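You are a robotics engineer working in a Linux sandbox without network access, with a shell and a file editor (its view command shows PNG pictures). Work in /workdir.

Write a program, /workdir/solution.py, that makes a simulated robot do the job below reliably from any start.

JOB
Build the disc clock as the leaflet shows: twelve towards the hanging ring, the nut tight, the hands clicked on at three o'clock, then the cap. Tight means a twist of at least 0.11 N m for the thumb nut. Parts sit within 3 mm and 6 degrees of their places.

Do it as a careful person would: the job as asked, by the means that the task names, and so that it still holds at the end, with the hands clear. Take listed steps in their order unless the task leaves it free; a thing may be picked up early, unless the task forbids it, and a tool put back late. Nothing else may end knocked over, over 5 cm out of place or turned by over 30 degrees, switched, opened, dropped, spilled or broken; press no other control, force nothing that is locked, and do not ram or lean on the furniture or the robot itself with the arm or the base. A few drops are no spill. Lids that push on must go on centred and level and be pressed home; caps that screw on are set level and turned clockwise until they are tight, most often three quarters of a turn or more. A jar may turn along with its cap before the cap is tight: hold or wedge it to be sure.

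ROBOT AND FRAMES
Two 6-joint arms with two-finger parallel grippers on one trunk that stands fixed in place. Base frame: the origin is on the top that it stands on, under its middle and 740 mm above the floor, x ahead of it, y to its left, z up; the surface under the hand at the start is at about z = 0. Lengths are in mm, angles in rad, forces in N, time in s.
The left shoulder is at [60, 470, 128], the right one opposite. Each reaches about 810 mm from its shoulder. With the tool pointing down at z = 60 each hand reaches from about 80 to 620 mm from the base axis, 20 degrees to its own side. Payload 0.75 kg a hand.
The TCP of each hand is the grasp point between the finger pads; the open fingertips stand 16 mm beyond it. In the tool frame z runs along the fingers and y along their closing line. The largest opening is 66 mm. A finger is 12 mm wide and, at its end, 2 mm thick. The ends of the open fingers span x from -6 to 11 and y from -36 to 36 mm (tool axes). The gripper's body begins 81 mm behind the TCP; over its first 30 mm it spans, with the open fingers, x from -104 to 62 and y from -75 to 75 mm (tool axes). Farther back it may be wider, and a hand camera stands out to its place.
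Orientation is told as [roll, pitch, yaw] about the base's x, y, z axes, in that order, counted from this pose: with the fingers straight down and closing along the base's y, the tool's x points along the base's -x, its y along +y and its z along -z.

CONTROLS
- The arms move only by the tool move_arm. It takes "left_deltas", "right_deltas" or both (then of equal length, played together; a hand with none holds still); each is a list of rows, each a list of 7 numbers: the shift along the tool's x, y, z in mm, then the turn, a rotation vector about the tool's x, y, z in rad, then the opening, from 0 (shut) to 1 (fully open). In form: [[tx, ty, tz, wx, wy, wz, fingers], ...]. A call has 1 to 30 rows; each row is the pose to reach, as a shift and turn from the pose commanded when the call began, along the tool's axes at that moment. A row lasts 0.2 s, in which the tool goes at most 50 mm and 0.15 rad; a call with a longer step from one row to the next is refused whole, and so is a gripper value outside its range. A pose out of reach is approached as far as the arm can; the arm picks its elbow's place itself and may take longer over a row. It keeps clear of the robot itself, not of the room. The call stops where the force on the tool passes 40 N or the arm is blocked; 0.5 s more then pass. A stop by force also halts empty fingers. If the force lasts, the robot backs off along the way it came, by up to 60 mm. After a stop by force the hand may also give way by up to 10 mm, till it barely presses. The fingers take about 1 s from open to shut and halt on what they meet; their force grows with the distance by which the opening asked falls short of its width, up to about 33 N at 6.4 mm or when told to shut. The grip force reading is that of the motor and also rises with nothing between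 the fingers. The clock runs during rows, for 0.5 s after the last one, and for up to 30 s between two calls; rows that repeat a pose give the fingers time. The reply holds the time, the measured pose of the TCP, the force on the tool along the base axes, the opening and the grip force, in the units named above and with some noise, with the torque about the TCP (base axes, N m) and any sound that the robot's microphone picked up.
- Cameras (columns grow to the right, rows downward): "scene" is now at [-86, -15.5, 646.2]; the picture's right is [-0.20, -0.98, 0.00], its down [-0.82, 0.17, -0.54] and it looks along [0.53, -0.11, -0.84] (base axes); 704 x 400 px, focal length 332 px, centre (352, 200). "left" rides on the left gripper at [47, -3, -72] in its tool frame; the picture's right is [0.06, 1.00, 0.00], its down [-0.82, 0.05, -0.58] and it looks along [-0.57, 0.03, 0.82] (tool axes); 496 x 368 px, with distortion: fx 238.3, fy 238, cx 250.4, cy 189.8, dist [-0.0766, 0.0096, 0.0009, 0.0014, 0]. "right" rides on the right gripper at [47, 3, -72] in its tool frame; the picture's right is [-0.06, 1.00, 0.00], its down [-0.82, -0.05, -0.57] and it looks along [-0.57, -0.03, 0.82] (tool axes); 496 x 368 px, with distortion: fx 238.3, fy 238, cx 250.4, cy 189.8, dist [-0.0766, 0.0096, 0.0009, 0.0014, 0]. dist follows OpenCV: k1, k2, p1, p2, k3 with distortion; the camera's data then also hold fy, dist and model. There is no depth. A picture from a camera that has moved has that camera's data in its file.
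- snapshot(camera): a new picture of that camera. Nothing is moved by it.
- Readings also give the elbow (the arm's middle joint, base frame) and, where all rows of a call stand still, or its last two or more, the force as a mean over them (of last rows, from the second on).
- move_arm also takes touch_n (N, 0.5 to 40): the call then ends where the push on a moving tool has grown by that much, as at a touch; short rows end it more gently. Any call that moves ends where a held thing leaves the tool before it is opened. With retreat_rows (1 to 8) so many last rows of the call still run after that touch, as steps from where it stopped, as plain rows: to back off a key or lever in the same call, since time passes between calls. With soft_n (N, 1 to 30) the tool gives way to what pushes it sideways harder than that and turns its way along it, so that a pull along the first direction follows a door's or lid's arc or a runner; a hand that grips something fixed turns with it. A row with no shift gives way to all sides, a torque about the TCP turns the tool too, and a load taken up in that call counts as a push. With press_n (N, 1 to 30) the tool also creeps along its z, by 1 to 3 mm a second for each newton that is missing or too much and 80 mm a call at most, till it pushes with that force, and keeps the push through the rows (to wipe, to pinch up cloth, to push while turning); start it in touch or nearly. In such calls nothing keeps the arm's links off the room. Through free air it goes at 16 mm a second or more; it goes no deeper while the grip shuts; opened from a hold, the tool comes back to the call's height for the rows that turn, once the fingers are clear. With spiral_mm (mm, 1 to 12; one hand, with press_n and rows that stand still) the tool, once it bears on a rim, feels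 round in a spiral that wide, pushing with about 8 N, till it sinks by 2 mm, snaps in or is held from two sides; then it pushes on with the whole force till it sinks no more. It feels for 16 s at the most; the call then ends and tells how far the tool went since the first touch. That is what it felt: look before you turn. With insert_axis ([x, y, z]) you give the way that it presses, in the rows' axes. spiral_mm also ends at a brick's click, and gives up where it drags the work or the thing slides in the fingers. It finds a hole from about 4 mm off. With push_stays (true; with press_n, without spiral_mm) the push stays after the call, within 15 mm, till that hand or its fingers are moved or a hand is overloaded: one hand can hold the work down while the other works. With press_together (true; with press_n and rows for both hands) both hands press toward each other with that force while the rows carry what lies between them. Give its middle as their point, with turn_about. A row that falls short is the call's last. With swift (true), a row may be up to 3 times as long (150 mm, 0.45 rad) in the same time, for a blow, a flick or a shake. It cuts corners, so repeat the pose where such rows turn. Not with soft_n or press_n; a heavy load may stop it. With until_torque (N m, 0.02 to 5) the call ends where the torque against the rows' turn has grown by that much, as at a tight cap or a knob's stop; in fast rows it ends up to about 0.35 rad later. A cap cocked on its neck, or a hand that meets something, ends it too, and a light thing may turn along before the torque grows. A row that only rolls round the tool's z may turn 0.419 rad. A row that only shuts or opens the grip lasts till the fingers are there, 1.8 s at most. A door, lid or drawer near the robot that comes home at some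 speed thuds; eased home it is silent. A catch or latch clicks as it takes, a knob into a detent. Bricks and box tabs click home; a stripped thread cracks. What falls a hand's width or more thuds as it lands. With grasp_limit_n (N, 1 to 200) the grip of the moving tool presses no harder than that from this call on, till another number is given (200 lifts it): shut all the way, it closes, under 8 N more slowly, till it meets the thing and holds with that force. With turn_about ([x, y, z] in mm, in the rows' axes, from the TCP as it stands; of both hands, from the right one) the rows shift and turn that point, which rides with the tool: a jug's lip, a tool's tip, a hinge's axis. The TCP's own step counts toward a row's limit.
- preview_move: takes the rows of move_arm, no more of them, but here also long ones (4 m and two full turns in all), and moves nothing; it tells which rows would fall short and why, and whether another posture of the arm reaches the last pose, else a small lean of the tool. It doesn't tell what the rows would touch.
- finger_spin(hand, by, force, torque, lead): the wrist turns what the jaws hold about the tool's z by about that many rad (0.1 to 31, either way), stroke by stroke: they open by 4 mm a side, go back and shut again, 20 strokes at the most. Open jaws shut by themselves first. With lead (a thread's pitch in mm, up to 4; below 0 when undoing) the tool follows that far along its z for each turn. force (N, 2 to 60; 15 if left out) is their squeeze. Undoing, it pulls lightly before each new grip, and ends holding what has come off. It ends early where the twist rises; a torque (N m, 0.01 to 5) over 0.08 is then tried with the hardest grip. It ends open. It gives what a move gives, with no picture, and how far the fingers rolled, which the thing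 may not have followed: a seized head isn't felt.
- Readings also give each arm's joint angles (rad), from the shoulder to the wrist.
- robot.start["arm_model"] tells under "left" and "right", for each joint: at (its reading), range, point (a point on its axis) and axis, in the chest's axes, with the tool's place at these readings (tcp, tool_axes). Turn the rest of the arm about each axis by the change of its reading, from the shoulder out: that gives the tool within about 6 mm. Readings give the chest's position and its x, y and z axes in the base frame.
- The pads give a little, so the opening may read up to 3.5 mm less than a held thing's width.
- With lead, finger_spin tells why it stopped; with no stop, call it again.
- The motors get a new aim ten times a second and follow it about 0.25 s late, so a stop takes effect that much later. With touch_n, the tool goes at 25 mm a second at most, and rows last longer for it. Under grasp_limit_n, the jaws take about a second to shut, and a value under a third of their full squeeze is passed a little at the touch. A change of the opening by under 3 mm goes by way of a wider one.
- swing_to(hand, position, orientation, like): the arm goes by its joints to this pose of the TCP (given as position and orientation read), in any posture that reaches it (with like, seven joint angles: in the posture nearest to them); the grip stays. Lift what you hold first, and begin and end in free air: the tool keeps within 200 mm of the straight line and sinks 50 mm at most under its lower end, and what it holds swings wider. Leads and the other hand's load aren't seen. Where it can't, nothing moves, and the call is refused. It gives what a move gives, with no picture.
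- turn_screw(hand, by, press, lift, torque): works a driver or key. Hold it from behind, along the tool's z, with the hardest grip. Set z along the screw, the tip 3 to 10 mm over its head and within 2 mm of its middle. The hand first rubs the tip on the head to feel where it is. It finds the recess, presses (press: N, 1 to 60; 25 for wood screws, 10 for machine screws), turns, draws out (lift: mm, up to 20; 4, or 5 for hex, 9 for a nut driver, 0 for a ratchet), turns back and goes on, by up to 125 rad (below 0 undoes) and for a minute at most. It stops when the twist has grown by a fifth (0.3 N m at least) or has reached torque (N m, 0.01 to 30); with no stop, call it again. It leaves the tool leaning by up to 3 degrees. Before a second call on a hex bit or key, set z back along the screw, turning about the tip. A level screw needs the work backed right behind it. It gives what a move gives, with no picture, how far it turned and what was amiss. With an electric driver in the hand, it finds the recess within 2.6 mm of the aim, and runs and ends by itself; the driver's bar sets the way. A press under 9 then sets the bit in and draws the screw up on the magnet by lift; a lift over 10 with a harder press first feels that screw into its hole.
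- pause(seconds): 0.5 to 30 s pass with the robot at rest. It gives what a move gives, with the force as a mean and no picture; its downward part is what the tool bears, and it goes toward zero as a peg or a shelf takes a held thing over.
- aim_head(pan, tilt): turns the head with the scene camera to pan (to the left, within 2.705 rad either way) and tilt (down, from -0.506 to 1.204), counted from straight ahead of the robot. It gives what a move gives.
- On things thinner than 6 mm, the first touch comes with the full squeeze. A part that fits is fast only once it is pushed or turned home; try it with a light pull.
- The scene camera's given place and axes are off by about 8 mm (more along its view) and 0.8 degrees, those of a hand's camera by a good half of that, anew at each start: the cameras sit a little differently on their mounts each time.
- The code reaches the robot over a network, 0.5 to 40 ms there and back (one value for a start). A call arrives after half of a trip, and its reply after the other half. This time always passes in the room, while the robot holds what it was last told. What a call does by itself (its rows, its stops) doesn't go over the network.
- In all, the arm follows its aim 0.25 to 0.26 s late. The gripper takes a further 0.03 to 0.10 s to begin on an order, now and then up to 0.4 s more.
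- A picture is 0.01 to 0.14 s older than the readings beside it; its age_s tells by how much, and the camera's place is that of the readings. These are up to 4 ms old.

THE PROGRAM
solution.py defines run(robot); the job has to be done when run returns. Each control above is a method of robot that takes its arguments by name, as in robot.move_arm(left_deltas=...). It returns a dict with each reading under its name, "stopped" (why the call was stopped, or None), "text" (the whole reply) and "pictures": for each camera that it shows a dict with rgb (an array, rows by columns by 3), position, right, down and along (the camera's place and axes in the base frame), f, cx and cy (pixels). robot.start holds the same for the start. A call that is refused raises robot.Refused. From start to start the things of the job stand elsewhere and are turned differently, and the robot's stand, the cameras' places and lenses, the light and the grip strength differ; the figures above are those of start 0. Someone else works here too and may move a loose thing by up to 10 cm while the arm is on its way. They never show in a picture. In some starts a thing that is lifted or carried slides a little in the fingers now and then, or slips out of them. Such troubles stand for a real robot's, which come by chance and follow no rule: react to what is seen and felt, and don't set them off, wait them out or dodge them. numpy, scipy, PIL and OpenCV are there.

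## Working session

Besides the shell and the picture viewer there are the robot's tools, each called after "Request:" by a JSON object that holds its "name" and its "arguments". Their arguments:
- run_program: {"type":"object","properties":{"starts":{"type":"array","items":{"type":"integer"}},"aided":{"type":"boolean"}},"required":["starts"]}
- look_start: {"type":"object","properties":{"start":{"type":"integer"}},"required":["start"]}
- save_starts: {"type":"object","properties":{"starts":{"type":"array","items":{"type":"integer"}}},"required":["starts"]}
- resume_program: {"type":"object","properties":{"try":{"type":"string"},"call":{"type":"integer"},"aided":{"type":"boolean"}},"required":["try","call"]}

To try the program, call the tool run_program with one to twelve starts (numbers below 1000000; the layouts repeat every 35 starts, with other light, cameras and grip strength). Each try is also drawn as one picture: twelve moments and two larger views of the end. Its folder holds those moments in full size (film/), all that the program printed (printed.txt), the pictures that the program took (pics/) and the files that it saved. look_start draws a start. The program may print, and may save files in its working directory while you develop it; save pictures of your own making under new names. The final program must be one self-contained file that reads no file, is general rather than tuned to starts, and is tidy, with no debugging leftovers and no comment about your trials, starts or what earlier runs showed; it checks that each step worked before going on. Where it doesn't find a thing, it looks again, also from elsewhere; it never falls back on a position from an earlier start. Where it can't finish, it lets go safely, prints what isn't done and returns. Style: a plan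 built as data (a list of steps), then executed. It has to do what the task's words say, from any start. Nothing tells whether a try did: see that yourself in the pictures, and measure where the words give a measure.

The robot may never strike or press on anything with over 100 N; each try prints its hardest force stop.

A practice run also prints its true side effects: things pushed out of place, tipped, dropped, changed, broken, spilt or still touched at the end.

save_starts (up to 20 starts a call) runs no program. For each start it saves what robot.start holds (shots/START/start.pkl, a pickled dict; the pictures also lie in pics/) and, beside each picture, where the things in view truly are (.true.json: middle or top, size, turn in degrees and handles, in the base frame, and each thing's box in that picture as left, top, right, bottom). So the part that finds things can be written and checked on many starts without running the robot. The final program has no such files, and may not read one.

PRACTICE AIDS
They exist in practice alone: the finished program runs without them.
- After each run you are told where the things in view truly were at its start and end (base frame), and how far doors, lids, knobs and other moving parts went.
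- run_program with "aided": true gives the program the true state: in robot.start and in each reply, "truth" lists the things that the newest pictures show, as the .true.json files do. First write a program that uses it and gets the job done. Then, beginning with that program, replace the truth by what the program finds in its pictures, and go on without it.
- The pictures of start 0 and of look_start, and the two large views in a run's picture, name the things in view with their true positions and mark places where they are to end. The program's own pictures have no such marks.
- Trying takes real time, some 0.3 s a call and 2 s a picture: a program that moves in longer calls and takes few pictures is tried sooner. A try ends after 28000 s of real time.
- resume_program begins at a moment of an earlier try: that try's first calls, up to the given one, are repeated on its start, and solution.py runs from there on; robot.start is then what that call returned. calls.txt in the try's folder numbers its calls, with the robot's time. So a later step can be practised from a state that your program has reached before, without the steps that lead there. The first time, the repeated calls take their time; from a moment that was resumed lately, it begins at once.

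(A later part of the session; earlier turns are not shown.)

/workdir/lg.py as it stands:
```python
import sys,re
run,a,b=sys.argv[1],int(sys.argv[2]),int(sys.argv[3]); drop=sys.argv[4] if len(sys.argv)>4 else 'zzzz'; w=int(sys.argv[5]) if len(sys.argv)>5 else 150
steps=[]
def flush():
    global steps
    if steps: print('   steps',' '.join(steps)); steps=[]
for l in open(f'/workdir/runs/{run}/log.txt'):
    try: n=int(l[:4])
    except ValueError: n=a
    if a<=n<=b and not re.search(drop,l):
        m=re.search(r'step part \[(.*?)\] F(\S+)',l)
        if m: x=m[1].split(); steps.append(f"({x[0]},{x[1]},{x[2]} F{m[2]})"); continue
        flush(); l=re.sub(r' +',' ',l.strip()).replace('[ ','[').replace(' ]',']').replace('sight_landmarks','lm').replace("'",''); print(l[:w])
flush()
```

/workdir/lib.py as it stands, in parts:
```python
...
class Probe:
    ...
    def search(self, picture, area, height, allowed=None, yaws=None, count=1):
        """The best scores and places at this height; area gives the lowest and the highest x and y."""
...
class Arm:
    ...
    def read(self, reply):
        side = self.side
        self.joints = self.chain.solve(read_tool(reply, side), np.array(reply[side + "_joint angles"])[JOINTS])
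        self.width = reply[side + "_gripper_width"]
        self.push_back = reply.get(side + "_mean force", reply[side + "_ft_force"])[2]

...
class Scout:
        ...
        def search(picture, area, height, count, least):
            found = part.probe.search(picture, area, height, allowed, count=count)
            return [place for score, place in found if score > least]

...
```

Request:
{"name": "run_program", "arguments": {"starts": [62,37,42,47,35,38,44,45,48], "aided": true}}

```text
start 62: the program ran to its end; ended at 842 s after 453 calls; force stops 0; side effects: none; picture: runs/042_start62/film.png
truly, at the start (base frame, mm): clock plaque middle [169.0, 19.0, 10.0], turned -98.0 degrees; rubber spacer middle [298.0, -253.0, 5.0], turned 97.0 degrees; painted dial middle [139.0, 205.0, 35.0], turned -69.0 degrees; brass washer middle [218.0, -314.0, 18.0], turned -93.0 degrees; clock movement middle [199.0, -140.0, 40.0], turned 80.0 degrees; thumb nut middle [168.0, -338.0, 14.0], turned -81.0 degrees; hour hand middle [86.0, -242.0, 21.0], turned -93.0 degrees; minute hand middle [98.0, -173.0, 21.0], turned -93.0 degrees; centre cap middle [145.0, -276.0, 15.0], turned 85.0 degrees; clock leaflet middle [383.0, 25.0, 133.0], turned -92.0 degrees; clock parts board middle [147.0, -235.0, 12.0], turned -93.0 degrees; dial rest middle [139.0, 205.0, 18.0], turned -94.0 degrees
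truly, at the end (base frame, mm): clock plaque middle [164.0, 3.0, 10.0], turned -103.0 degrees; rubber spacer middle [155.0, 5.0, 34.0], turned -127.0 degrees; painted dial middle [155.0, 5.0, 42.0], turned -103.0 degrees; brass washer middle [155.0, 5.0, 39.0], turned -20.0 degrees; clock movement middle [155.0, 5.0, 43.0], turned 77.0 degrees; thumb nut middle [155.0, 5.0, 44.0], turned 89.0 degrees; hour hand middle [152.0, -9.0, 55.0], turned -102.0 degrees; minute hand middle [178.0, 0.0, 64.0], turned -104.0 degrees; centre cap middle [155.0, 5.0, 75.0], turned 132.0 degrees; clock parts board middle [148.0, -235.0, 12.0], turned -93.0 degrees; dial rest middle [138.0, 205.0, 18.0], turned -94.0 degrees; clock leaflet middle [383.0, 25.0, 133.0], turned -92.0 degrees
OK 0@0 1@4 2@12 3@12 4@23 5@23 6@78 7@126 8@174 9@176 10@201 11@244 12@332 13@334 14@371 15@407 16@452 end@453 [] snaps 5 pops 1
['38:the right arm was stopped (stopped in row 16 (right hand): the held thing left the tool; the commanded pose is now the measured one)', '197:the right arm was stopped (stopped in row 9 (right hand): the held thing left the tool; the commanded pose is now the measured one)'] real 1310 cpu 23

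start 37: the program ran to its end; ended at 783 s after 440 calls; force stops 0; side effects: none; picture: runs/042_start37/film.png
truly, at the start (base frame, mm): clock plaque middle [156.0, 12.0, 10.0], turned -88.0 degrees; rubber spacer middle [61.0, -116.0, 5.0], turned 11.0 degrees; painted dial middle [166.0, 192.0, 35.0], turned -84.0 degrees; brass washer middle [215.0, -315.0, 18.0], turned -91.0 degrees; clock movement middle [221.0, -143.0, 40.0], turned 33.0 degrees; thumb nut middle [125.0, -270.0, 14.0], turned 130.0 degrees; hour hand middle [81.0, -248.0, 21.0], turned -91.0 degrees; minute hand middle [90.0, -179.0, 21.0], turned -91.0 degrees; centre cap middle [127.0, -229.0, 15.0], turned -25.0 degrees; clock parts board middle [141.0, -239.0, 12.0], turned -91.0 degrees; clock leaflet middle [389.0, -34.0, 133.0], turned -89.0 degrees; dial rest middle [166.0, 192.0, 18.0], turned -109.0 degrees
truly, at the end (base frame, mm): clock plaque middle [146.0, -14.0, 10.0], turned -99.0 degrees; rubber spacer middle [138.0, -13.0, 34.0], turned -4.0 degrees; painted dial middle [138.0, -13.0, 42.0], turned -97.0 degrees; brass washer middle [137.0, -13.0, 39.0], turned -10.0 degrees; clock movement middle [137.0, -13.0, 43.0], turned -9.0 degrees; thumb nut middle [137.0, -13.0, 44.0], turned -136.0 degrees; hour hand middle [135.0, -27.0, 55.0], turned -99.0 degrees; minute hand middle [161.0, -17.0, 64.0], turned -99.0 degrees; centre cap middle [137.0, -13.0, 75.0], turned -109.0 degrees; clock parts board middle [141.0, -240.0, 12.0], turned -90.0 degrees; dial rest middle [165.0, 192.0, 18.0], turned -109.0 degrees; clock leaflet middle [389.0, -34.0, 133.0], turned -89.0 degrees
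OK 0@0 1@4 2@12 3@12 4@23 5@23 6@55 7@98 8@142 9@145 10@193 11@231 12@328 13@330 14@366 15@397 16@439 end@440 [] snaps 5 pops 1
[] real 1243 cpu 22

start 42: the program ran to its end; ended at 927 s after 514 calls; force stops 0; side effects: none; picture: runs/042_start42/film.png
truly, at the start (base frame, mm): clock plaque middle [158.0, 43.0, 10.0], turned -172.0 degrees; rubber spacer middle [299.0, 0.0, 5.0], turned 26.0 degrees; painted dial middle [149.0, 252.0, 35.0], turned -69.0 degrees; brass washer middle [278.0, -262.0, 18.0], turned -91.0 degrees; clock movement middle [76.0, -279.0, 36.0], turned -19.0 degrees; thumb nut middle [194.0, -260.0, 14.0], turned -55.0 degrees; hour hand middle [144.0, -195.0, 21.0], turned -91.0 degrees; minute hand middle [153.0, -126.0, 21.0], turned -91.0 degrees; centre cap middle [236.0, -225.0, 15.0], turned 154.0 degrees; clock leaflet middle [439.0, 21.0, 133.0], turned -91.0 degrees; clock parts board middle [204.0, -186.0, 12.0], turned -91.0 degrees; dial rest middle [149.0, 252.0, 18.0], turned -94.0 degrees
truly, at the end (base frame, mm): clock plaque middle [132.0, 19.0, 10.0], turned 167.0 degrees; rubber spacer middle [134.0, 29.0, 34.0], turned -55.0 degrees; painted dial middle [133.0, 28.0, 42.0], turned 166.0 degrees; clock movement middle [134.0, 28.0, 43.0], turned -13.0 degrees; thumb nut middle [134.0, 28.0, 44.0], turned 69.0 degrees; hour hand middle [120.0, 31.0, 55.0], turned 167.0 degrees; minute hand middle [128.0, 5.0, 64.0], turned 167.0 degrees; centre cap middle [134.0, 28.0, 75.0], turned 171.0 degrees; clock parts board middle [204.0, -186.0, 12.0], turned -90.0 degrees; dial rest middle [149.0, 252.0, 18.0], turned -94.0 degrees; clock leaflet middle [439.0, 21.0, 133.0], turned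 -91.0 degrees; brush box middle [270.0, -723.0, 10.0], turned 1.0 degrees
OK 0@0 1@4 2@12 3@12 4@23 5@23 6@56 7@106 8@156 9@158 10@209 11@253 12@372 13@374 14@445 15@478 16@513 end@514 [] snaps 5 pops 1
['409:the hour hand is not in its place'] real 1429 cpu 24

start 47: the program ran to its end; ended at 864 s after 482 calls; force stops 0; side effects: none; picture: runs/042_start47/film.png
truly, at the start (base frame, mm): clock plaque middle [216.0, -10.0, 10.0], turned 178.0 degrees; rubber spacer middle [107.0, -352.0, 10.0], turned 0.0 degrees; painted dial middle [152.0, 225.0, 35.0], turned -66.0 degrees; brass washer middle [273.0, -310.0, 18.0], turned -90.0 degrees; clock movement middle [58.0, -190.0, 35.0], turned -153.0 degrees; thumb nut middle [176.0, -273.0, 14.0], turned 125.0 degrees; hour hand middle [138.0, -244.0, 21.0], turned -90.0 degrees; minute hand middle [147.0, -175.0, 21.0], turned -90.0 degrees; clock parts board middle [198.0, -235.0, 12.0], turned -90.0 degrees; clock leaflet middle [433.0, 7.0, 133.0], turned -88.0 degrees; dial rest middle [152.0, 225.0, 18.0], turned -91.0 degrees
truly, at the end (base frame, mm): clock plaque middle [203.0, -30.0, 10.0], turned 169.0 degrees; rubber spacer middle [204.0, -21.0, 34.0], turned -66.0 degrees; painted dial middle [204.0, -21.0, 42.0], turned 169.0 degrees; brass washer middle [204.0, -20.0, 39.0], turned 17.0 degrees; clock movement middle [204.0, -21.0, 43.0], turned 169.0 degrees; thumb nut middle [204.0, -21.0, 44.0], turned 25.0 degrees; hour hand middle [190.0, -18.0, 55.0], turned 169.0 degrees; minute hand middle [200.0, -44.0, 64.0], turned 168.0 degrees; centre cap middle [204.0, -21.0, 75.0], turned -129.0 degrees; clock parts board middle [198.0, -236.0, 12.0],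 turned -90.0 degrees; dial rest middle [151.0, 226.0, 18.0], turned -91.0 degrees; clock leaflet middle [433.0, 7.0, 133.0], turned -88.0 degrees
OK 0@0 1@4 2@12 3@12 4@23 5@23 6@60 7@136 8@179 9@181 10@231 11@269 12@373 13@375 14@416 15@447 16@481 end@482 [] snaps 4 pops 0
['79:the spacer does not sit straight in the fingers'] real 1269 cpu 23

start 35: the program ran to its end; ended at 1216 s after 661 calls; force stops 0; side effects: none; picture: runs/042_start35/film.png
truly, at the start (base frame, mm): clock plaque middle [211.0, -20.0, 10.0], turned -5.0 degrees; rubber spacer middle [219.0, -431.0, 5.0], turned -90.0 degrees; painted dial middle [150.0, 224.0, 35.0], turned -39.0 degrees; brass washer middle [273.0, -310.0, 18.0], turned -90.0 degrees; clock movement middle [364.0, -285.0, 31.0], turned -158.0 degrees; thumb nut middle [163.0, -303.0, 14.0], turned 6.0 degrees; hour hand middle [138.0, -244.0, 21.0], turned -90.0 degrees; minute hand middle [147.0, -175.0, 21.0], turned -90.0 degrees; centre cap middle [277.0, -234.0, 15.0], turned -91.0 degrees; clock leaflet middle [431.0, -10.0, 133.0], turned -91.0 degrees; dial rest middle [150.0, 224.0, 18.0], turned -64.0 degrees; clock parts board middle [198.0, -235.0, 12.0], turned -90.0 degrees
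truly, at the end (base frame, mm): clock plaque middle [167.0, -44.0, 10.0], turned -12.0 degrees; rubber spacer middle [165.0, -54.0, 34.0], turned -54.0 degrees; painted dial middle [164.0, -53.0, 42.0], turned -17.0 degrees; clock movement middle [165.0, -53.0, 43.0], turned -103.0 degrees; thumb nut middle [165.0, -53.0, 44.0], turned 164.0 degrees; hour hand middle [179.0, -57.0, 55.0], turned -14.0 degrees; minute hand middle [171.0, -30.0, 64.0], turned -15.0 degrees; centre cap middle [165.0, -53.0, 75.0], turned -77.0 degrees; clock parts board middle [196.0, -248.0, 12.0], turned -91.0 degrees; dial rest middle [150.0, 224.0, 18.0], turned -64.0 degrees; clock leaflet middle [431.0, -10.0, 133.0], turned -91.0 degrees
OK 0@0 1@4 2@12 3@12 4@23 5@23 6@114 7@163 8@209 9@216 10@270 11@312 12@494 13@496 14@535 15@610 16@660 end@661 [] snaps 6 pops 2
['37:the movement does not sit straight in the fingers', '64:the right arm was stopped (stopped in row 18 (right hand): the held thing left the tool; the commanded pose is now the measured one)', '80:the right arm was stopped (stopped in row 9 (right hand): the held thing left the tool; the commanded pose is now the measured one)'] real 1818 cpu 28

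start 38: the program ran to its end; ended at 834 s after 465 calls; force stops 0; side effects: none; picture: runs/042_start38/film.png
truly, at the start (base frame, mm): clock plaque middle [234.0, 45.0, 10.0], turned -167.0 degrees; rubber spacer middle [80.0, -297.0, 5.0], turned 105.0 degrees; painted dial middle [139.0, 279.0, 35.0], turned -35.0 degrees; brass washer middle [273.0, -260.0, 18.0], turned -90.0 degrees; clock movement middle [297.0, -176.0, 40.0], turned -7.0 degrees; thumb nut middle [177.0, -269.0, 14.0], turned 29.0 degrees; hour hand middle [138.0, -194.0, 21.0], turned -90.0 degrees; minute hand middle [147.0, -125.0, 21.0], turned -90.0 degrees; centre cap middle [216.0, -174.0, 15.0], turned -120.0 degrees; clock leaflet middle [438.0, 40.0, 133.0], turned -90.0 degrees; clock parts board middle [198.0, -185.0, 12.0], turned -90.0 degrees; dial rest middle [139.0, 279.0, 18.0], turned -60.0 degrees
truly, at the end (base frame, mm): clock plaque middle [210.0, 22.0, 10.0], turned 180.0 degrees; rubber spacer middle [210.0, 31.0, 34.0], turned 103.0 degrees; painted dial middle [210.0, 31.0, 42.0], turned 179.0 degrees; brass washer middle [210.0, 31.0, 39.0], turned -20.0 degrees; clock movement middle [210.0, 31.0, 43.0], turned -90.0 degrees; thumb nut middle [210.0, 31.0, 44.0], turned 104.0 degrees; hour hand middle [196.0, 31.0, 55.0], turned -180.0 degrees; minute hand middle [211.0, 7.0, 64.0], turned -180.0 degrees; centre cap middle [210.0, 31.0, 75.0], turned -44.0 degrees; clock parts board middle [198.0, -185.0, 12.0], turned -90.0 degrees; dial rest middle [139.0, 280.0, 18.0], turned -60.0 degrees; clock leaflet middle [438.0, 40.0, 133.0], turned -90.0 degrees; brush box middle [270.0, -723.0, 10.0], turned 1.0 degrees
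OK 0@0 1@4 2@12 3@12 4@23 5@23 6@62 7@111 8@154 9@156 10@208 11@248 12@355 13@357 14@398 15@433 16@464 end@465 [] snaps 4 pops 0
[] real 1241 cpu 22

start 44: the program ran to its end; ended at 890 s after 487 calls; force stops 0; side effects: none; picture: runs/042_start44/film.png
truly, at the start (base frame, mm): clock plaque middle [154.0, 47.0, 10.0], turned 6.0 degrees; rubber spacer middle [135.0, -278.0, 14.0], turned -46.0 degrees; painted dial middle [172.0, 260.0, 35.0], turned -65.0 degrees; brass washer middle [273.0, -260.0, 18.0], turned -90.0 degrees; clock movement middle [380.0, -283.0, 31.0], turned 104.0 degrees; thumb nut middle [230.0, -253.0, 14.0], turned -58.0 degrees; hour hand middle [138.0, -194.0, 21.0], turned -90.0 degrees; minute hand middle [147.0, -125.0, 21.0], turned -90.0 degrees; clock leaflet middle [440.0, 4.0, 133.0], turned -89.0 degrees; clock parts board middle [198.0, -185.0, 12.0], turned -90.0 degrees; dial rest middle [172.0, 260.0, 18.0], turned -90.0 degrees
truly, at the end (base frame, mm): clock plaque middle [127.0, 11.0, 10.0], turned -2.0 degrees; rubber spacer middle [126.0, 1.0, 34.0], turned 40.0 degrees; painted dial middle [126.0, 1.0, 42.0], turned -2.0 degrees; clock movement middle [126.0, 2.0, 43.0], turned -92.0 degrees; thumb nut middle [126.0, 2.0, 44.0], turned 135.0 degrees; hour hand middle [141.0, 1.0, 55.0], turned -3.0 degrees; minute hand middle [128.0, 25.0, 64.0], turned -3.0 degrees; centre cap middle [126.0, 2.0, 75.0], turned 133.0 degrees; dial rest middle [173.0, 260.0, 18.0], turned -90.0 degrees; clock parts board middle [198.0, -186.0, 12.0], turned -90.0 degrees; clock leaflet middle [440.0, 4.0, 133.0], turned -89.0 degrees; brush box middle [270.0, -723.0, 10.0], turned 1.0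 degrees
OK 0@0 1@4 2@12 3@12 4@23 5@23 6@65 7@113 8@162 9@164 10@221 11@264 12@365 13@367 14@403 15@441 16@486 end@487 [] snaps 5 pops 1
['49:the movement slipped out of the fingers'] real 1303 cpu 21

start 45: the program ran to its end; ended at 853 s after 489 calls; force stops 0; side effects: none; picture: runs/042_start45/film.png
truly, at the start (base frame, mm): clock plaque middle [183.0, 46.0, 10.0], turned -85.0 degrees; rubber spacer middle [290.0, -142.0, 14.0], turned 19.0 degrees; painted dial middle [194.0, 238.0, 35.0], turned -50.0 degrees; brass washer middle [270.0, -264.0, 18.0], turned -97.0 degrees; clock movement middle [131.0, -265.0, 40.0], turned -77.0 degrees; thumb nut middle [201.0, -244.0, 14.0], turned -132.0 degrees; hour hand middle [144.0, -182.0, 21.0], turned -97.0 degrees; minute hand middle [161.0, -114.0, 21.0], turned -97.0 degrees; centre cap middle [238.0, -202.0, 15.0], turned -120.0 degrees; clock leaflet middle [443.0, 39.0, 133.0], turned -91.0 degrees; dial rest middle [194.0, 238.0, 18.0], turned -75.0 degrees; clock parts board middle [205.0, -180.0, 12.0], turned -97.0 degrees
truly, at the end (base frame, mm): clock plaque middle [168.0, 19.0, 10.0], turned -94.0 degrees; rubber spacer middle [159.0, 19.0, 34.0], turned -88.0 degrees; painted dial middle [159.0, 19.0, 42.0], turned -94.0 degrees; brass washer middle [159.0, 19.0, 39.0], turned -49.0 degrees; clock movement middle [159.0, 20.0, 43.0], turned -93.0 degrees; thumb nut middle [159.0, 20.0, 44.0], turned 88.0 degrees; hour hand middle [158.0, 6.0, 55.0], turned -93.0 degrees; minute hand middle [183.0, 18.0, 64.0], turned -94.0 degrees; centre cap middle [159.0, 20.0, 75.0], turned -63.0 degrees; clock parts board middle [204.0, -181.0, 12.0], turned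 -97.0 degrees; dial rest middle [194.0, 238.0, 18.0], turned -75.0 degrees; clock leaflet middle [443.0, 39.0, 133.0], turned -91.0 degrees; brush box middle [270.0, -723.0, 10.0], turned 1.0 degrees
OK 0@0 1@4 2@12 3@12 4@23 5@23 6@74 7@121 8@164 9@191 10@241 11@282 12@378 13@380 14@423 15@454 16@488 end@489 [] snaps 4 pops 0
['41:the right arm was stopped (stopped in row 4 (right hand): the held thing left the tool; the commanded pose is now the measured one)'] real 1278 cpu 25

start 48: the program ran to its end; ended at 791 s after 447 calls; force stops 0; side effects: none; picture: runs/042_start48/film.png
truly, at the start (base frame, mm): clock plaque middle [208.0, 36.0, 10.0], turned -77.0 degrees; rubber spacer middle [226.0, -359.0, 5.0], turned -6.0 degrees; painted dial middle [187.0, 228.0, 35.0], turned -66.0 degrees; brass washer middle [273.0, -260.0, 18.0], turned -90.0 degrees; clock movement middle [43.0, -160.0, 31.0], turned 150.0 degrees; thumb nut middle [156.0, -269.0, 14.0], turned -76.0 degrees; hour hand middle [138.0, -194.0, 21.0], turned -90.0 degrees; minute hand middle [147.0, -125.0, 21.0], turned -90.0 degrees; centre cap middle [232.0, -187.0, 15.0], turned -132.0 degrees; clock leaflet middle [430.0, 88.0, 133.0], turned -87.0 degrees; dial rest middle [187.0, 228.0, 18.0], turned -91.0 degrees; clock parts board middle [198.0, -185.0, 12.0], turned -90.0 degrees
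truly, at the end (base frame, mm): clock plaque middle [193.0, 11.0, 10.0], turned -87.0 degrees; rubber spacer middle [184.0, 11.0, 34.0], turned 87.0 degrees; painted dial middle [184.0, 11.0, 42.0], turned -87.0 degrees; brass washer middle [183.0, 11.0, 39.0], turned 15.0 degrees; clock movement middle [184.0, 10.0, 43.0], turned -177.0 degrees; thumb nut middle [184.0, 10.0, 44.0], turned 154.0 degrees; hour hand middle [185.0, -4.0, 55.0], turned -87.0 degrees; minute hand middle [207.0, 12.0, 64.0], turned -87.0 degrees; centre cap middle [184.0, 10.0, 75.0], turned -174.0 degrees; clock parts board middle [198.0, -185.0, 12.0], turned -90.0 degrees; dial rest middle [187.0, 229.0, 18.0], turned -91.0 degrees; clock leaflet middle [430.0, 88.0, 133.0], turned -87.0 degrees; brush box middle [270.0, -723.0, 10.0], turned 1.0 degrees
OK 0@0 1@4 2@12 3@12 4@23 5@23 6@56 7@109 8@150 9@152 10@203 11@249 12@341 13@343 14@378 15@411 16@446 end@447 [] snaps 4 pops 0
['60:the spacer is no longer where it was seen'] real 1250 cpu 20
```

```bash
cd /workdir; for a in "62 30 50" "44 36 54" "45 32 48"; do set -- $a; echo "== $1"; python3 lg.py 042_start$1 $2 $3 'fit #|sight_land|search' 150 | head -32; done
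```

```text
== 62
30 land [-0.1 -1.3 -0.7] tip [202.9 -139.6 38.9] F-0.3 T-0.04 w66.0
34 push 0 tip [202.8 -138.9 19.8] F-1.2 T-0.02 w66.0
34 come_down err [-0.1 -0.4 0.2] tip [202.8 -138.9 19.8] F-1.2 T-0.02 w66.0
35 grip 0 tip [203.3 -138.7 20.1] F-0.2 T0.07 w54.9
36 go err [0.5 1.2 1.2] part [40.7 -158.8 24.] F-2.5 T-0.03 w54.9
37 check_hold > was [2.2 -0. 26.7] y179.8 t0.9 truth-in-tool [1.4 3.3 27.8] <[200. -138. 23.] y80 t1>
37 check_hold [1.7 -0.1 27.] y179.7 t1.0 w54.9
37 put_on > movement
38 !! stopped in row 16 (right hand): the held thing left the tool; the commanded pose is now the measured one
38 TROUBLE the right arm was stopped (stopped in row 16 (right hand): the held thing left the tool; the commanded pose is now the measured one)
39 travel right [159.3 4.8 114.] J5 -0.06 err [0.1 1.4 1.] clr [54. 364. 99. 884.] w66.0
40 inspect movement None <[142. -39. 20.] y79 t0> <[160.1 20.3 0.] y-8 t0>
41 travel right [159.4 9.7 110.] J5 -0.06 err [1.1 -0.8 -1.9] clr [55. 368. 99. 879.] w66.0
42 locate movement None <[142. -39. 20.] y79 t0>
42 locate movement None <[142. -39. 20.] y79 t0>
43 travel right [157. -2. 140.] J5 -0.07 err [0.7 -1.1 1.] clr [53. 355. 99. 896.] w66.0
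45 travel right [146.4 -39.8 110.] J5 -0.07 err [0.4 0.8 0.4] clr [49. 317. 99. 926.] w66.0
46 locate movement [144.1 -39.7 19.8] y79.9 t0.2 <[142. -39. 20.] y79 t0> probe 0.86
46 pick_up > movement
47 travel right [144.7 -36.8 74.3] J5 -0.08 err [-1.5 0.8 0.2] clr [45. 320. 99. 912.] w66.0
48 locate movement [144.2 -39.9 19.8] y79.8 t0.3 <[142. -39. 20.] y79 t0> probe 0.87
== 44
36 go err [-0. 0.6 0.9] part [215.7 -327.6 16.7] F-2.5 T-0.04 w54.9
37 check_hold > was [2.7 0. 25.9] y90.3 t0.1 truth-in-tool [7.7 5.9 27.6] <[380. -282. 15.] y104 t0>
37 check_hold [2.4 -0.1 25.7] y90.2 t0.2 w54.9
37 put_on > movement
39 travel right [159.3 41.9 100.] J5 -0.24 err [-2.4 -2.5 -1.3] clr [57. 384. 99. 839.] w54.9
40 check_hold > was [2.4 -0.1 25.7] y90.2 t0.2 truth-in-tool [3.4 4.2 25.8] <[153. 35. 73.] y-84 t1>
40 check_hold [2.4 -0.1 25.7] y90.2 t0.2 w54.9
48 land [-2.1 -0.2 -0.5] part [-2. 0.7 23.4] F1.1 T0.01 w6.1
49 check_hold > was [2.4 -0.1 25.7] y90.2 t0.2 truth-in-tool [5.3 5.7 35.9] <[154. 37. 13.] y-84 t0>
49 TROUBLE the movement slipped out of the fingers
50 grip 17.1 tip [-0.6 2.4 32.] F0.2 T0.01 w17.2
51 go err [-0.7 -1.5 -1.5] tip [-1.3 0.9 48.5] F-1.7 T-0.05 w17.2
52 travel right [160.5 24.7 114.] J5 -0.23 err [-0.4 -0.8 -0.4] clr [59. 370. 99. 858.] w66.0
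53 inspect movement [-0.8 0.3 2.1] y-0.1 t0.5 <[154. 37. 13.] y-84 t0> <[153.9 38. 0.] y96 t0>
53 press_on > movement
54 travel right [161.5 41.8 108.] J5 0.55 err [-0.7 0.2 1.5] clr [80. 370. 99. 841.] w34.0
== 45
33 push 0 tip [134.4 -260.7 19.3] F-1.2 T0.00 w66.1
33 come_down err [0.6 -1.1 -0.5] tip [134.4 -260.7 19.3] F-1.2 T0.00 w66.1
34 grip 0 tip [134. -259.9 19.6] F-0.3 T-0.01 w54.9
35 go err [0.6 -0.3 2.2] part [-36.9 -311. 26.] F-2.4 T0.00 w54.9
36 check_hold > was [1.6 -0. 26.] y-90.2 t0.5 truth-in-tool [3.5 3.5 26.] <[132. -264. 26.] y-77 t1>
36 check_hold [1.3 -0.1 26.] y-90.1 t0.7 w54.9
36 put_on > movement
37 travel right [171.8 51.2 100.] J5 -0.33 err [-0.6 1.9 0.7] clr [75. 398. 99. 823.] w54.9
38 check_hold > was [1.3 -0.1 26.] y-90.1 t0.7 truth-in-tool [7. -2.2 32.1] <[175. 46. 68.] y-85 t2>
38 check_hold [1.8 -0.1 31.5] y-89.8 t1.7 w54.9
41 !! stopped in row 4 (right hand): the held thing left the tool; the commanded pose is now the measured one
41 TROUBLE the right arm was stopped (stopped in row 4 (right hand): the held thing left the tool; the commanded pose is now the measured one)
42 grip 15.5 tip [-13.8 8.1 61.] F-0.0 T-0.02 w15.0
43 go err [-0.1 -0.8 -4.] tip [-14. 7.2 75.] F-2.0 T0.04 w15.0
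44 travel right [172.6 34.8 114.] J5 -0.27 err [0.2 -0.9 -3.7] clr [72. 383. 99. 844.] w65.5
45 inspect movement None <[162. 50. 20.] y-84 t0> <[174. 45.2 0.] y5 t0>
46 travel right [157.3 49.3 110.] J5 -0.00 err [0.4 1. 0.4] clr [64. 408. 99. 831.] w65.5
47 locate movement [159.3 55.1 21.1] y6.9 t0.4 <[162. 50. 20.] y-84 t0> probe 0.83
47 pick_up > movement
48 travel right [159. 58.1 75.6] J5 -0.31 err [-1.1 0.7 -0.6] clr [63. 401. 99. 819.] w65.5
```

```bash
cd /workdir && python3 - <<'E'
import glob,re
for d in sorted(glob.glob('runs/04[02]_*')):
    on=False; out=[]
    try: L=open(d+'/log.txt').read().split('\n')
    except: continue
    for l in L:
        if 'lower > movement' in l: on=True; out.append('|')
        elif on:
            m=re.search(r'(step|push \S+|wiggle \S+) .*part \[(.*?)\] F(\S+)',l)
            if m: out.append(f"{m[1][0]}{m[1][5:] if m[1][0]=='p' else ''}:{m[2].split()[2]}/{float(m[3]):.0f}")
            if 'heard' in l: out.append('SNAP' if 'snap' in l else l[-10:])
            if ' grip ' in l or 'TROUBLE' in l: on=False
    print(d[5:],' '.join(out))
E
python3 lg.py 042_start35 312 496 'fit #|sight_land|search|travel|land|come_down|push|go err|lm #' 130 | head -90
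```

```text
040_start35 | s:18.9/0 s:17.6/1 s:17.5/6 w:13.9/1 SNAP s:12.1/3
040_start37 | s:22.2/-0 s:18.6/-0 s:17.5/2 s:17.3/7 w:12.6/1 p3:12.6/2 p5:12.6/5
040_start40 | s:21.2/-0 s:18.1/0 s:16.1/1 SNAP s:12.3/3
040_start42 | s:21.4/0 s:18.3/-0 s:17.8/4 w:15.1/0 s:13.1/2 p3:12.8/3 SNAP p5:12./6
040_start46 | s:23.4/-0 s:21.8/0 s:17.6/1 s:16.2/1 s:13.2/1 SNAP s:12.1/3
040_start51 | s:22./-0 s:21.3/1 s:18.8/1 s:17.6/4 w:12.9/2 p3:12.8/2 SNAP p5:12.3/4
040_start59 | s:22.5/-0 s:22.1/0 s:20./1 s:17.9/1 s:15.4/2 s:13./2 p3:12.8/3 SNAP p5:12.2/5
040_start62 | s:22.4/0 s:21.1/0 s:15.5/-0 s:13.7/0 s:13.2/2 p3:13.2/2 SNAP p5:12.1/4
040_start64 | s:19.7/-0 s:17.4/0 s:15.9/1 s:12.6/2 SNAP p3:11.8/1
040_start65 | s:18.8/-0 s:17.4/0 s:14.5/0 s:12.4/1 p3:12.3/2 SNAP p5:11.5/4
040_start67 | s:19.8/-0 s:19.4/1 s:16.9/2 s:13.3/1 s:12.7/3 SNAP p3:11.7/3
040_start68 | s:21.1/0 s:18./-0 s:15.3/2 s:12.9/1 p3:12.4/2 SNAP p5:11.6/8
042_start35 | s:20.9/0 s:18.1/1 s:15.6/0 s:13./3 SNAP p3:12.1/1
042_start37 | s:23.5/0 s:19.7/-1 s:18./1 s:17.4/4 w:12.6/2 p3:12.7/2 SNAP p5:12.3/6
042_start38 | s:24.1/0 s:23.3/1 s:17.4/0 s:17.2/6 w:12.6/1 p3:12.5/2 SNAP p5:12./4
042_start42 | s:21.4/-0 s:20.9/-0 s:17.8/2 s:17.6/7 SNAP w:12.6/1
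042_start44 
042_start45 | s:18.8/-0 s:18.9/0 s:14.9/1 s:13.8/1 s:12.7/3 SNAP p3:11.8/2
042_start47 | s:23.8/1 s:19.6/0 s:17.6/1 s:15.4/4 p3:15.1/-0 p5:13.1/2 p3:13.2/1 SNAP w:12.2/5
042_start48 | s:20.5/-0 s:17.8/-0 s:17.4/3 w:14.7/1 s:13.6/2 SNAP s:12.6/4
042_start62 | s:23.5/0 s:18.8/-1 s:17.5/-0 s:14.1/0 s:13./1 p3:12.8/2 SNAP p5:11.8/6
312 inspect nut [0.9 0.7 8.6] y-0.0 t0.6 <[208. -29. 46.] y-71 t0> <[208.1 -29. 0.] y84 t0>
312 ===== 11 screw the nut tight
321 grip 0 (16,) tip [-2.1 -1.5 43.9] F-0.2 T0.07 w23.0
323 roll 4.65 tip [-2.8 -3.6 42.8] F3.3 T0.04 w22.8 J5 2.346 lag 0.27
325 grip 34.5 tip [-2.8 -3.6 42.9] F-0.5 T0.03 w34.9
326 roll -4.70 tip [-3.1 -3.8 43.1] F-0.2 T-0.03 w34.9 J5 -2.343 lag -0.40
329 grip 0 (16,) tip [-1.4 -2. 45.4] F-0.2 T0.01 w23.0
331 roll 4.65 tip [-2.6 -3.7 44.6] F5.1 T0.08 w23.0 J5 2.340 lag 0.47
333 grip 34.5 tip [-2.6 -3.8 44.6] F-0.1 T0.01 w34.9
334 roll -4.69 tip [-2.5 -4. 44.9] F-0.3 T-0.05 w34.9 J5 -2.343 lag -0.38
337 grip 0 (16,) tip [-1.4 -0.5 45.5] F-0.0 T0.03 w23.1
339 roll 4.64 tip [-2.1 -3.2 44.4] F3.6 T0.07 w23.1 J5 2.341 lag 0.37
341 grip 34.5 tip [-2.1 -3.2 44.5] F-0.4 T-0.03 w34.2
342 roll -4.69 tip [-1.9 -3.6 44.6] F-0.5 T-0.03 w34.2 J5 -2.338 lag -0.71
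345 grip 0 (16,) tip [-2.2 -0.9 44.7] F-0.2 T0.03 w23.1
347 roll 4.65 tip [-4.2 -3. 43.3] F4.6 T0.03 w23.1 J5 2.340 lag 0.70
349 grip 34.5 tip [-4.2 -2.9 43.3] F-0.0 T0.03 w34.2
350 roll -4.69 tip [-4.3 -2.7 43.4] F-0.3 T-0.03 w34.2 J5 -2.347 lag -0.27
353 grip 0 (16,) tip [-1.4 -1.3 45.4] F-0.1 T0.02 w23.1
355 roll 4.65 tip [-2.5 -3.4 44.7] F5.3 T0.03 w23.1 J5 2.337 lag 0.75
357 grip 34.5 tip [-2.4 -3.5 44.7] F-0.2 T-0.01 w34.2
358 roll -4.69 tip [-2.7 -4.2 44.7] F-0.3 T-0.03 w34.2 J5 -2.348 lag -0.23
361 grip 0 (16,) tip [-1.8 -1.2 46.7] F0.1 T-0.02 w23.0
363 roll 4.65 tip [-2.3 -3.1 45.5] F6.3 T0.09 w23.0 J5 2.342 lag 0.55
365 grip 34.5 tip [-2.3 -3.1 45.6] F-0.7 T0.01 w34.9
366 roll -4.69 tip [-2.8 -2.4 45.6] F-0.0 T-0.04 w34.9 J5 -2.345 lag -0.37
369 grip 0 (16,) tip [-1.7 -1.2 45.] F-0.1 T0.06 w22.8
371 roll 4.65 tip [-2.4 -3.5 44.1] F3.2 T0.04 w22.8 J5 2.341 lag 0.56
373 grip 34.5 tip [-2.3 -3.6 44.1] F-0.6 T0.02 w34.7
374 roll -4.69 tip [-2.6 -4.1 44.3] F-0.2 T-0.04 w34.7 J5 -2.344 lag -0.36
377 grip 0 (16,) tip [-1.5 -0.1 45.8] F-0.2 T0.02 w22.6
379 !! stopped in row 4 (right hand): the torque grew by the amount asked; the commanded pose is now the measured one
379 roll 4.65 tip [-1.7 -1.2 45.6] F0.3 T-0.11 w22.8 J5 -1.660 lag 0.00
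380 grip 33.8 tip [-2.4 -0.6 45.5] F-0.2 T0.01 w33.7
389 grip 0 (200,) tip [0.5 1.3 41.1] F-0.1 T0.00 w23.0
391 roll 0.60 tip [1.2 0.7 40.6] F4.4 T0.11 w23.0 J5 0.335 lag 0.59
391 twist_nut 0.2 False before: nut 109 dial 3 tip [1.2 0.7 40.6] F4.4 T0.11 w23.0
393 grip 34.0 tip [1.1 0.1 40.6] F-0.2 T-0.03 w34.0
404 grip 0 (200,) tip [-0.5 2.3 44.] F-0.1 T0.04 w23.0
406 roll 0.60 tip [-0.7 1.7 43.2] F2.1 T0.15 w23.0 J5 0.347 lag 0.45
406 twist_nut 0.2 False before: nut 97 dial 1 tip [-0.7 1.7 43.2] F2.1 T0.15 w23.0
407 grip 34.0 tip [-0.8 0.8 43.2] F1.0 T0.07 w34.0
418 grip 0 (200,) tip [-1.6 1.7 42.4] F-0.1 T0.02 w22.8
420 roll 0.60 tip [-1.9 1.3 41.9] F2.4 T0.17 w22.8 J5 0.344 lag 0.41
420 twist_nut 0.18 False before: nut 95 dial 0 tip [-1.9 1.3 41.9] F2.4 T0.17 w22.8
421 grip 33.8 tip [-2.5 1.5 41.7] F0.8 T0.01 w33.8
431 grip 0 (200,) tip [0.3 1.6 44.5] F-0.2 T0.05 w22.6
433 roll 0.60 tip [0.7 0.6 43.6] F4.0 T0.13 w22.6 J5 0.340 lag 0.70
433 twist_nut 0.17 False before: nut 92 dial -2 tip [0.7 0.6 43.6] F4.0 T0.13 w22.6
435 grip 34.5 tip [0.5 0.3 43.6] F-0.2 T-0.06 w34.7
436 roll -2.69 tip [1. 1.1 43.7] F-0.3 T-0.07 w34.7 J5 -2.345 lag -0.25
439 grip 0 (16,) tip [-0.7 0.1 46.4] F-0.0 T0.07 w22.6
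441 !! stopped in row 3 (right hand): the torque grew by the amount asked; the commanded pose is now the measured one
441 roll 4.65 tip [-2.7 0.3 46.1] F-0.2 T-0.05 w22.8 J5 -1.756 lag 0.00
442 grip 33.8 tip [-3.4 0.7 46.2] F-0.2 T-0.02 w33.7
451 grip 0 (200,) tip [0.3 1.7 42.7] F-0.2 T-0.06 w22.4
453 roll 0.60 tip [0.1 0.7 42.2] F3.6 T0.11 w22.6 J5 0.328 lag 0.73
453 twist_nut 0.2 False before: nut 90 dial -3 tip [0.1 0.7 42.2] F3.6 T0.11 w22.6
455 grip 33.6 tip [-0.1 1.5 42.2] F-0.6 T-0.01 w33.7
464 grip 0 (200,) tip [-1.1 0.4 43.3] F-0.1 T0.02 w22.6
466 !! stopped in row 7 (right hand): the torque grew by the amount asked; the commanded pose is now the measured one
466 roll 0.60 tip [-1. -0.7 42.9] F2.5 T-0.01 w22.6 J5 -0.103 lag 0.00
466 twist_nut 0.2 True before: nut 89 dial -3 tip [-1. -0.7 42.9] F2.5 T-0.01 w22.6
467 grip 33.6 tip [-1.2 -1.2 43.] F0.6 T-0.05 w33.7
476 grip 0 (200,) tip [-0.4 3.3 42.4] F-0.3 T0.03 w22.6
478 roll 0.60 tip [1.2 2.7 41.6] F0.8 T0.10 w22.6 J5 0.344 lag 0.57
478 twist_nut 0.18 False before: nut 88 dial -3 tip [1.2 2.7 41.6] F0.8 T0.10 w22.6
479 grip 33.6 tip [0. 1.3 41.9] F0.5 T0.02 w33.7
490 grip 0 (200,) tip [0.3 1.4 43.3] F0.1 T-0.02 w22.6
492 !! stopped in row 8 (right hand): the torque grew by the amount asked; the commanded pose is now the measured one
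492 roll 0.60 tip [0.6 1. 42.9] F1.9 T-0.03 w22.8 J5 -0.063 lag 0.00
492 twist_nut 0.17 True before: nut 87 dial -4 tip [0.6 1. 42.9] F1.9 T-0.03 w22.8
493 grip 33.8 tip [0.4 -0.1 43.1] F0.2 T0.00 w33.7
494 ===== 12 see that the dial has stayed straight
496 inspect dial [0. 1. -0.3] y-6.6 t0.2 <[168. -50. 37.] y72 t0> <[168.8 -50.7 0.] y76 t0>
496 ===== 13 click the hour hand on at three
```

```bash
cd /workdir && for a in "42 392 446" "35 552 612"; do set -- $a; echo "== $1"; python3 lg.py 042_start$1 $2 $3 'fit #|sight_land|search|travel|go err|lm #|check_hold >' 150 | head -50; done
```

```text
== 42
392 land [-0.6 -1.7 -2.5] part [-0.5 -1.2 74.4] F-0.5 T0.01 w14.1
393 check_hold [3.9 -0.1 17.5] y-0.7 t0.7 w14.1
393 is_as_believed True part [-0.6 -1.2 74.5] F-0.5 T0.01 w14.1
393 lower > hour hand
   steps (-0.4,-0.4,74. F-0.0) (-0.5,-0.3,71.3 F-0.2) (-0.9,-1.7,67. F0.6) (-0.8,-1.7,66.3 F0.9) (-0.8,-0.2,64.8 F1.1) (-0.8,-0.1,62.5 F1.6) (-0.8,0.4,60. F0.8) (-0.8,-0.3,57.2 F1.2) (-0.7,-0.3,55.1 F1.4) (-0.7,-0.1,52.9 F1.6)
404 !! heard: snap
   steps (-0.6,-0.2,52.1 F4.6)
405 push 0 tip [3.3 -2.1 53.4] F-3.3 T0.02 w13.3
406 grip 24.3 tip [3. -1.5 53.9] F-0.9 T0.00 w24.1
409 inspect hour hand [0.8 0.4 2.7] y22.5 t0.8 <[135.3 34.7 51.] y-157 t0> <[135.2 34. 0.] y-91 t0>
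409 TROUBLE the hour hand is not in its place
411 inspect hour hand [0.8 0.4 2.6] y22.7 t1.0 <[135.3 34.7 51.] y-157 t0> <[135.2 34. 0.] y-91 t0>
411 pick_up > hour hand
413 locate hour hand [137.1 32.8 53.4] y-158.0 t1.0 <[135.3 34.7 51.] y-157 t0> probe 1.00
415 land [-0.1 -0.4 -1.2] tip [2.2 0.5 66.7] F-0.3 T0.02 w29.6
418 push 0 tip [2.5 -0.3 55.6] F-0.4 T0.02 w29.6
418 come_down err [0.2 -1.2 -0.3] tip [2.5 -0.3 55.6] F-0.4 T0.02 w29.6
419 grip 0 tip [2.8 0.3 55.7] F0.1 T0.03 w13.7
421 check_hold [3.8 -0.3 19.5] y0.4 t1.5 w13.7
421 put_on > hour hand
422 !! heard: pop
423 check_hold [3.8 -0.4 19.5] y0.3 t1.8 w13.7
427 land [0.3 -0.7 -1.1] part [0.4 -0.2 75.8] F-0.2 T0.00 w13.7
428 check_hold [3.7 -0.3 19.5] y0.2 t1.8 w13.7
428 is_as_believed True part [0.4 -0.2 75.6] F-0.2 T0.00 w13.7
428 lower > hour hand
   steps (-0.1,-0.2,73.2 F-0.1) (-0.1,0.6,73.2 F0.7) (-0.5,0.1,68.4 F0.8) (-0.3,0.5,67.9 F1.0) (-0.2,1.,64.7 F0.9) (-0.2,1.1,62.6 F1.1) (-0.2,1.2,60.9 F2.4) (-0.2,1.5,60.6 F7.0)
438 wiggle [-0.2 1.5 60.6] (1.5,) part [-2. -4. 55.3] F0.9 T0.00 w13.7
   steps (-1.4,-3.6,53.6 F1.6)
440 !! heard: snap
   steps (-1.5,-4.,52.2 F4.4)
441 push 0 tip [2.2 -4.8 55.8] F-2.1 T-0.02 w13.7
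442 grip 24.7 tip [2.3 -4.3 55.9] F-0.9 T0.03 w24.8
445 inspect hour hand [0.9 0.2 3.] y-0.6 t0.3 <[134.1 29.7 51.] y167 t0> <[134. 29.8 0.] y-103 t0>
445 ===== 14 click the minute hand on at twelve
== 35
555 land [-0.4 -1.8 -1.2] part [-0.3 -1.2 75.8] F0.5 T0.03 w13.9
556 check_hold [2.8 -0.1 18.6] y-176.5 t0.2 w13.9
556 is_as_believed True part [-0.6 -1.1 75.9] F0.5 T0.03 w13.9
556 lower > minute hand
   steps (-0.2,0.1,75.7 F1.0) (-0.6,-1.6,72.1 F1.0) (-0.4,-0.,71.9 F8.1)
564 wiggle [-0.4 -0. 71.9] (1.5,) part [-0.1 -1.2 71.7] F6.1 T-0.01 w13.9
569 wiggle [-0.1 -1.2 71.7] (2.2,) part [1.8 -1.8 71.6] F7.2 T-0.03 w13.9
574 wiggle [1.8 -1.8 71.6] (3.0,) part [2.7 -0. 66.1] F0.9 T-0.01 w13.9
   steps (2.8,-0.,65.1 F1.2) (2.7,-0.1,63.2 F1.3) (3.,-0.3,61.1 F1.9)
578 push 3 part [2.9 -0.4 60.9] F0.8 T0.05 w13.9
579 push 5 part [1.9 -1.1 59.9] F2.9 T-0.02 w13.9
580 !! heard: snap
580 push 7 part [1.7 -1.6 58.7] F9.6 T0.05 w13.9
581 !! heard: pop
581 push 0 tip [2.3 1. 61.3] F0.1 T0.03 w13.9
582 grip 24.9 tip [1.7 0.9 61.3] F-0.1 T0.02 w25.0
585 inspect minute hand [0.2 0. -0.2] y-2.4 t1.4 <[166.7 -53.7 57.] y75 t3> <[167.1 -52.8 0.] y78 t0>
585 press_on > dial
588 land [-0.5 -0.6 -1.1] tip [-2.1 1.9 84.9] F-0.0 T0.03 w50.0
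592 push 0 tip [-2.1 3.2 37.6] F0.7 T0.01 w50.2
592 come_down err [-0.5 0.7 -0.6] tip [-2.1 3.2 37.6] F0.7 T0.01 w50.2
593 push 3 tip [-2.2 4.1 37.6] F4.9 T-0.01 w50.2
594 push 5 tip [-2.2 4.2 37.6] F7.2 T0.05 w50.2
595 push 7 tip [-2.1 4.1 37.5] F12.3 T0.08 w50.2
596 push 10 tip [-2.2 4.2 37.6] F14.5 T-0.06 w50.2
597 push 13 tip [-2.2 4.1 37.6] F16.5 T0.04 w50.2
598 push 0 tip [-2.1 4.2 37.8] F1.2 T0.02 w50.0
601 inspect minute hand [0. 0.3 -0.1] y-3.2 t1.8 <[166.7 -53.7 57.] y75 t3> <[167.1 -52.8 0.] y78 t0>
601 press_on > minute hand
604 land [1.1 -0.3 -2.6] tip [-0.5 2.2 83.4] F0.2 T0.01 w9.2
607 !! heard: snap
607 push 0 tip [-0.9 1.6 67.7] F2.3 T-0.03 w9.2
607 come_down err [0.7 -0.9 -0.3] tip [-0.9 1.6 67.7] F2.3 T-0.03 w9.2
610 inspect minute hand [0.3 0.5 -0.4] y-2.9 t0.4 <[166.7 -53.7 60.] y75 t0> <[167.1 -52.8 0.] y78 t0>
610 ===== 15 press the cap on
612 locate cap [272.4 -240.5 9.] y-0.0 t0.0 <[275. -248. 9.] y-92 t0> probe 1.00
612 pick_up > cap
```

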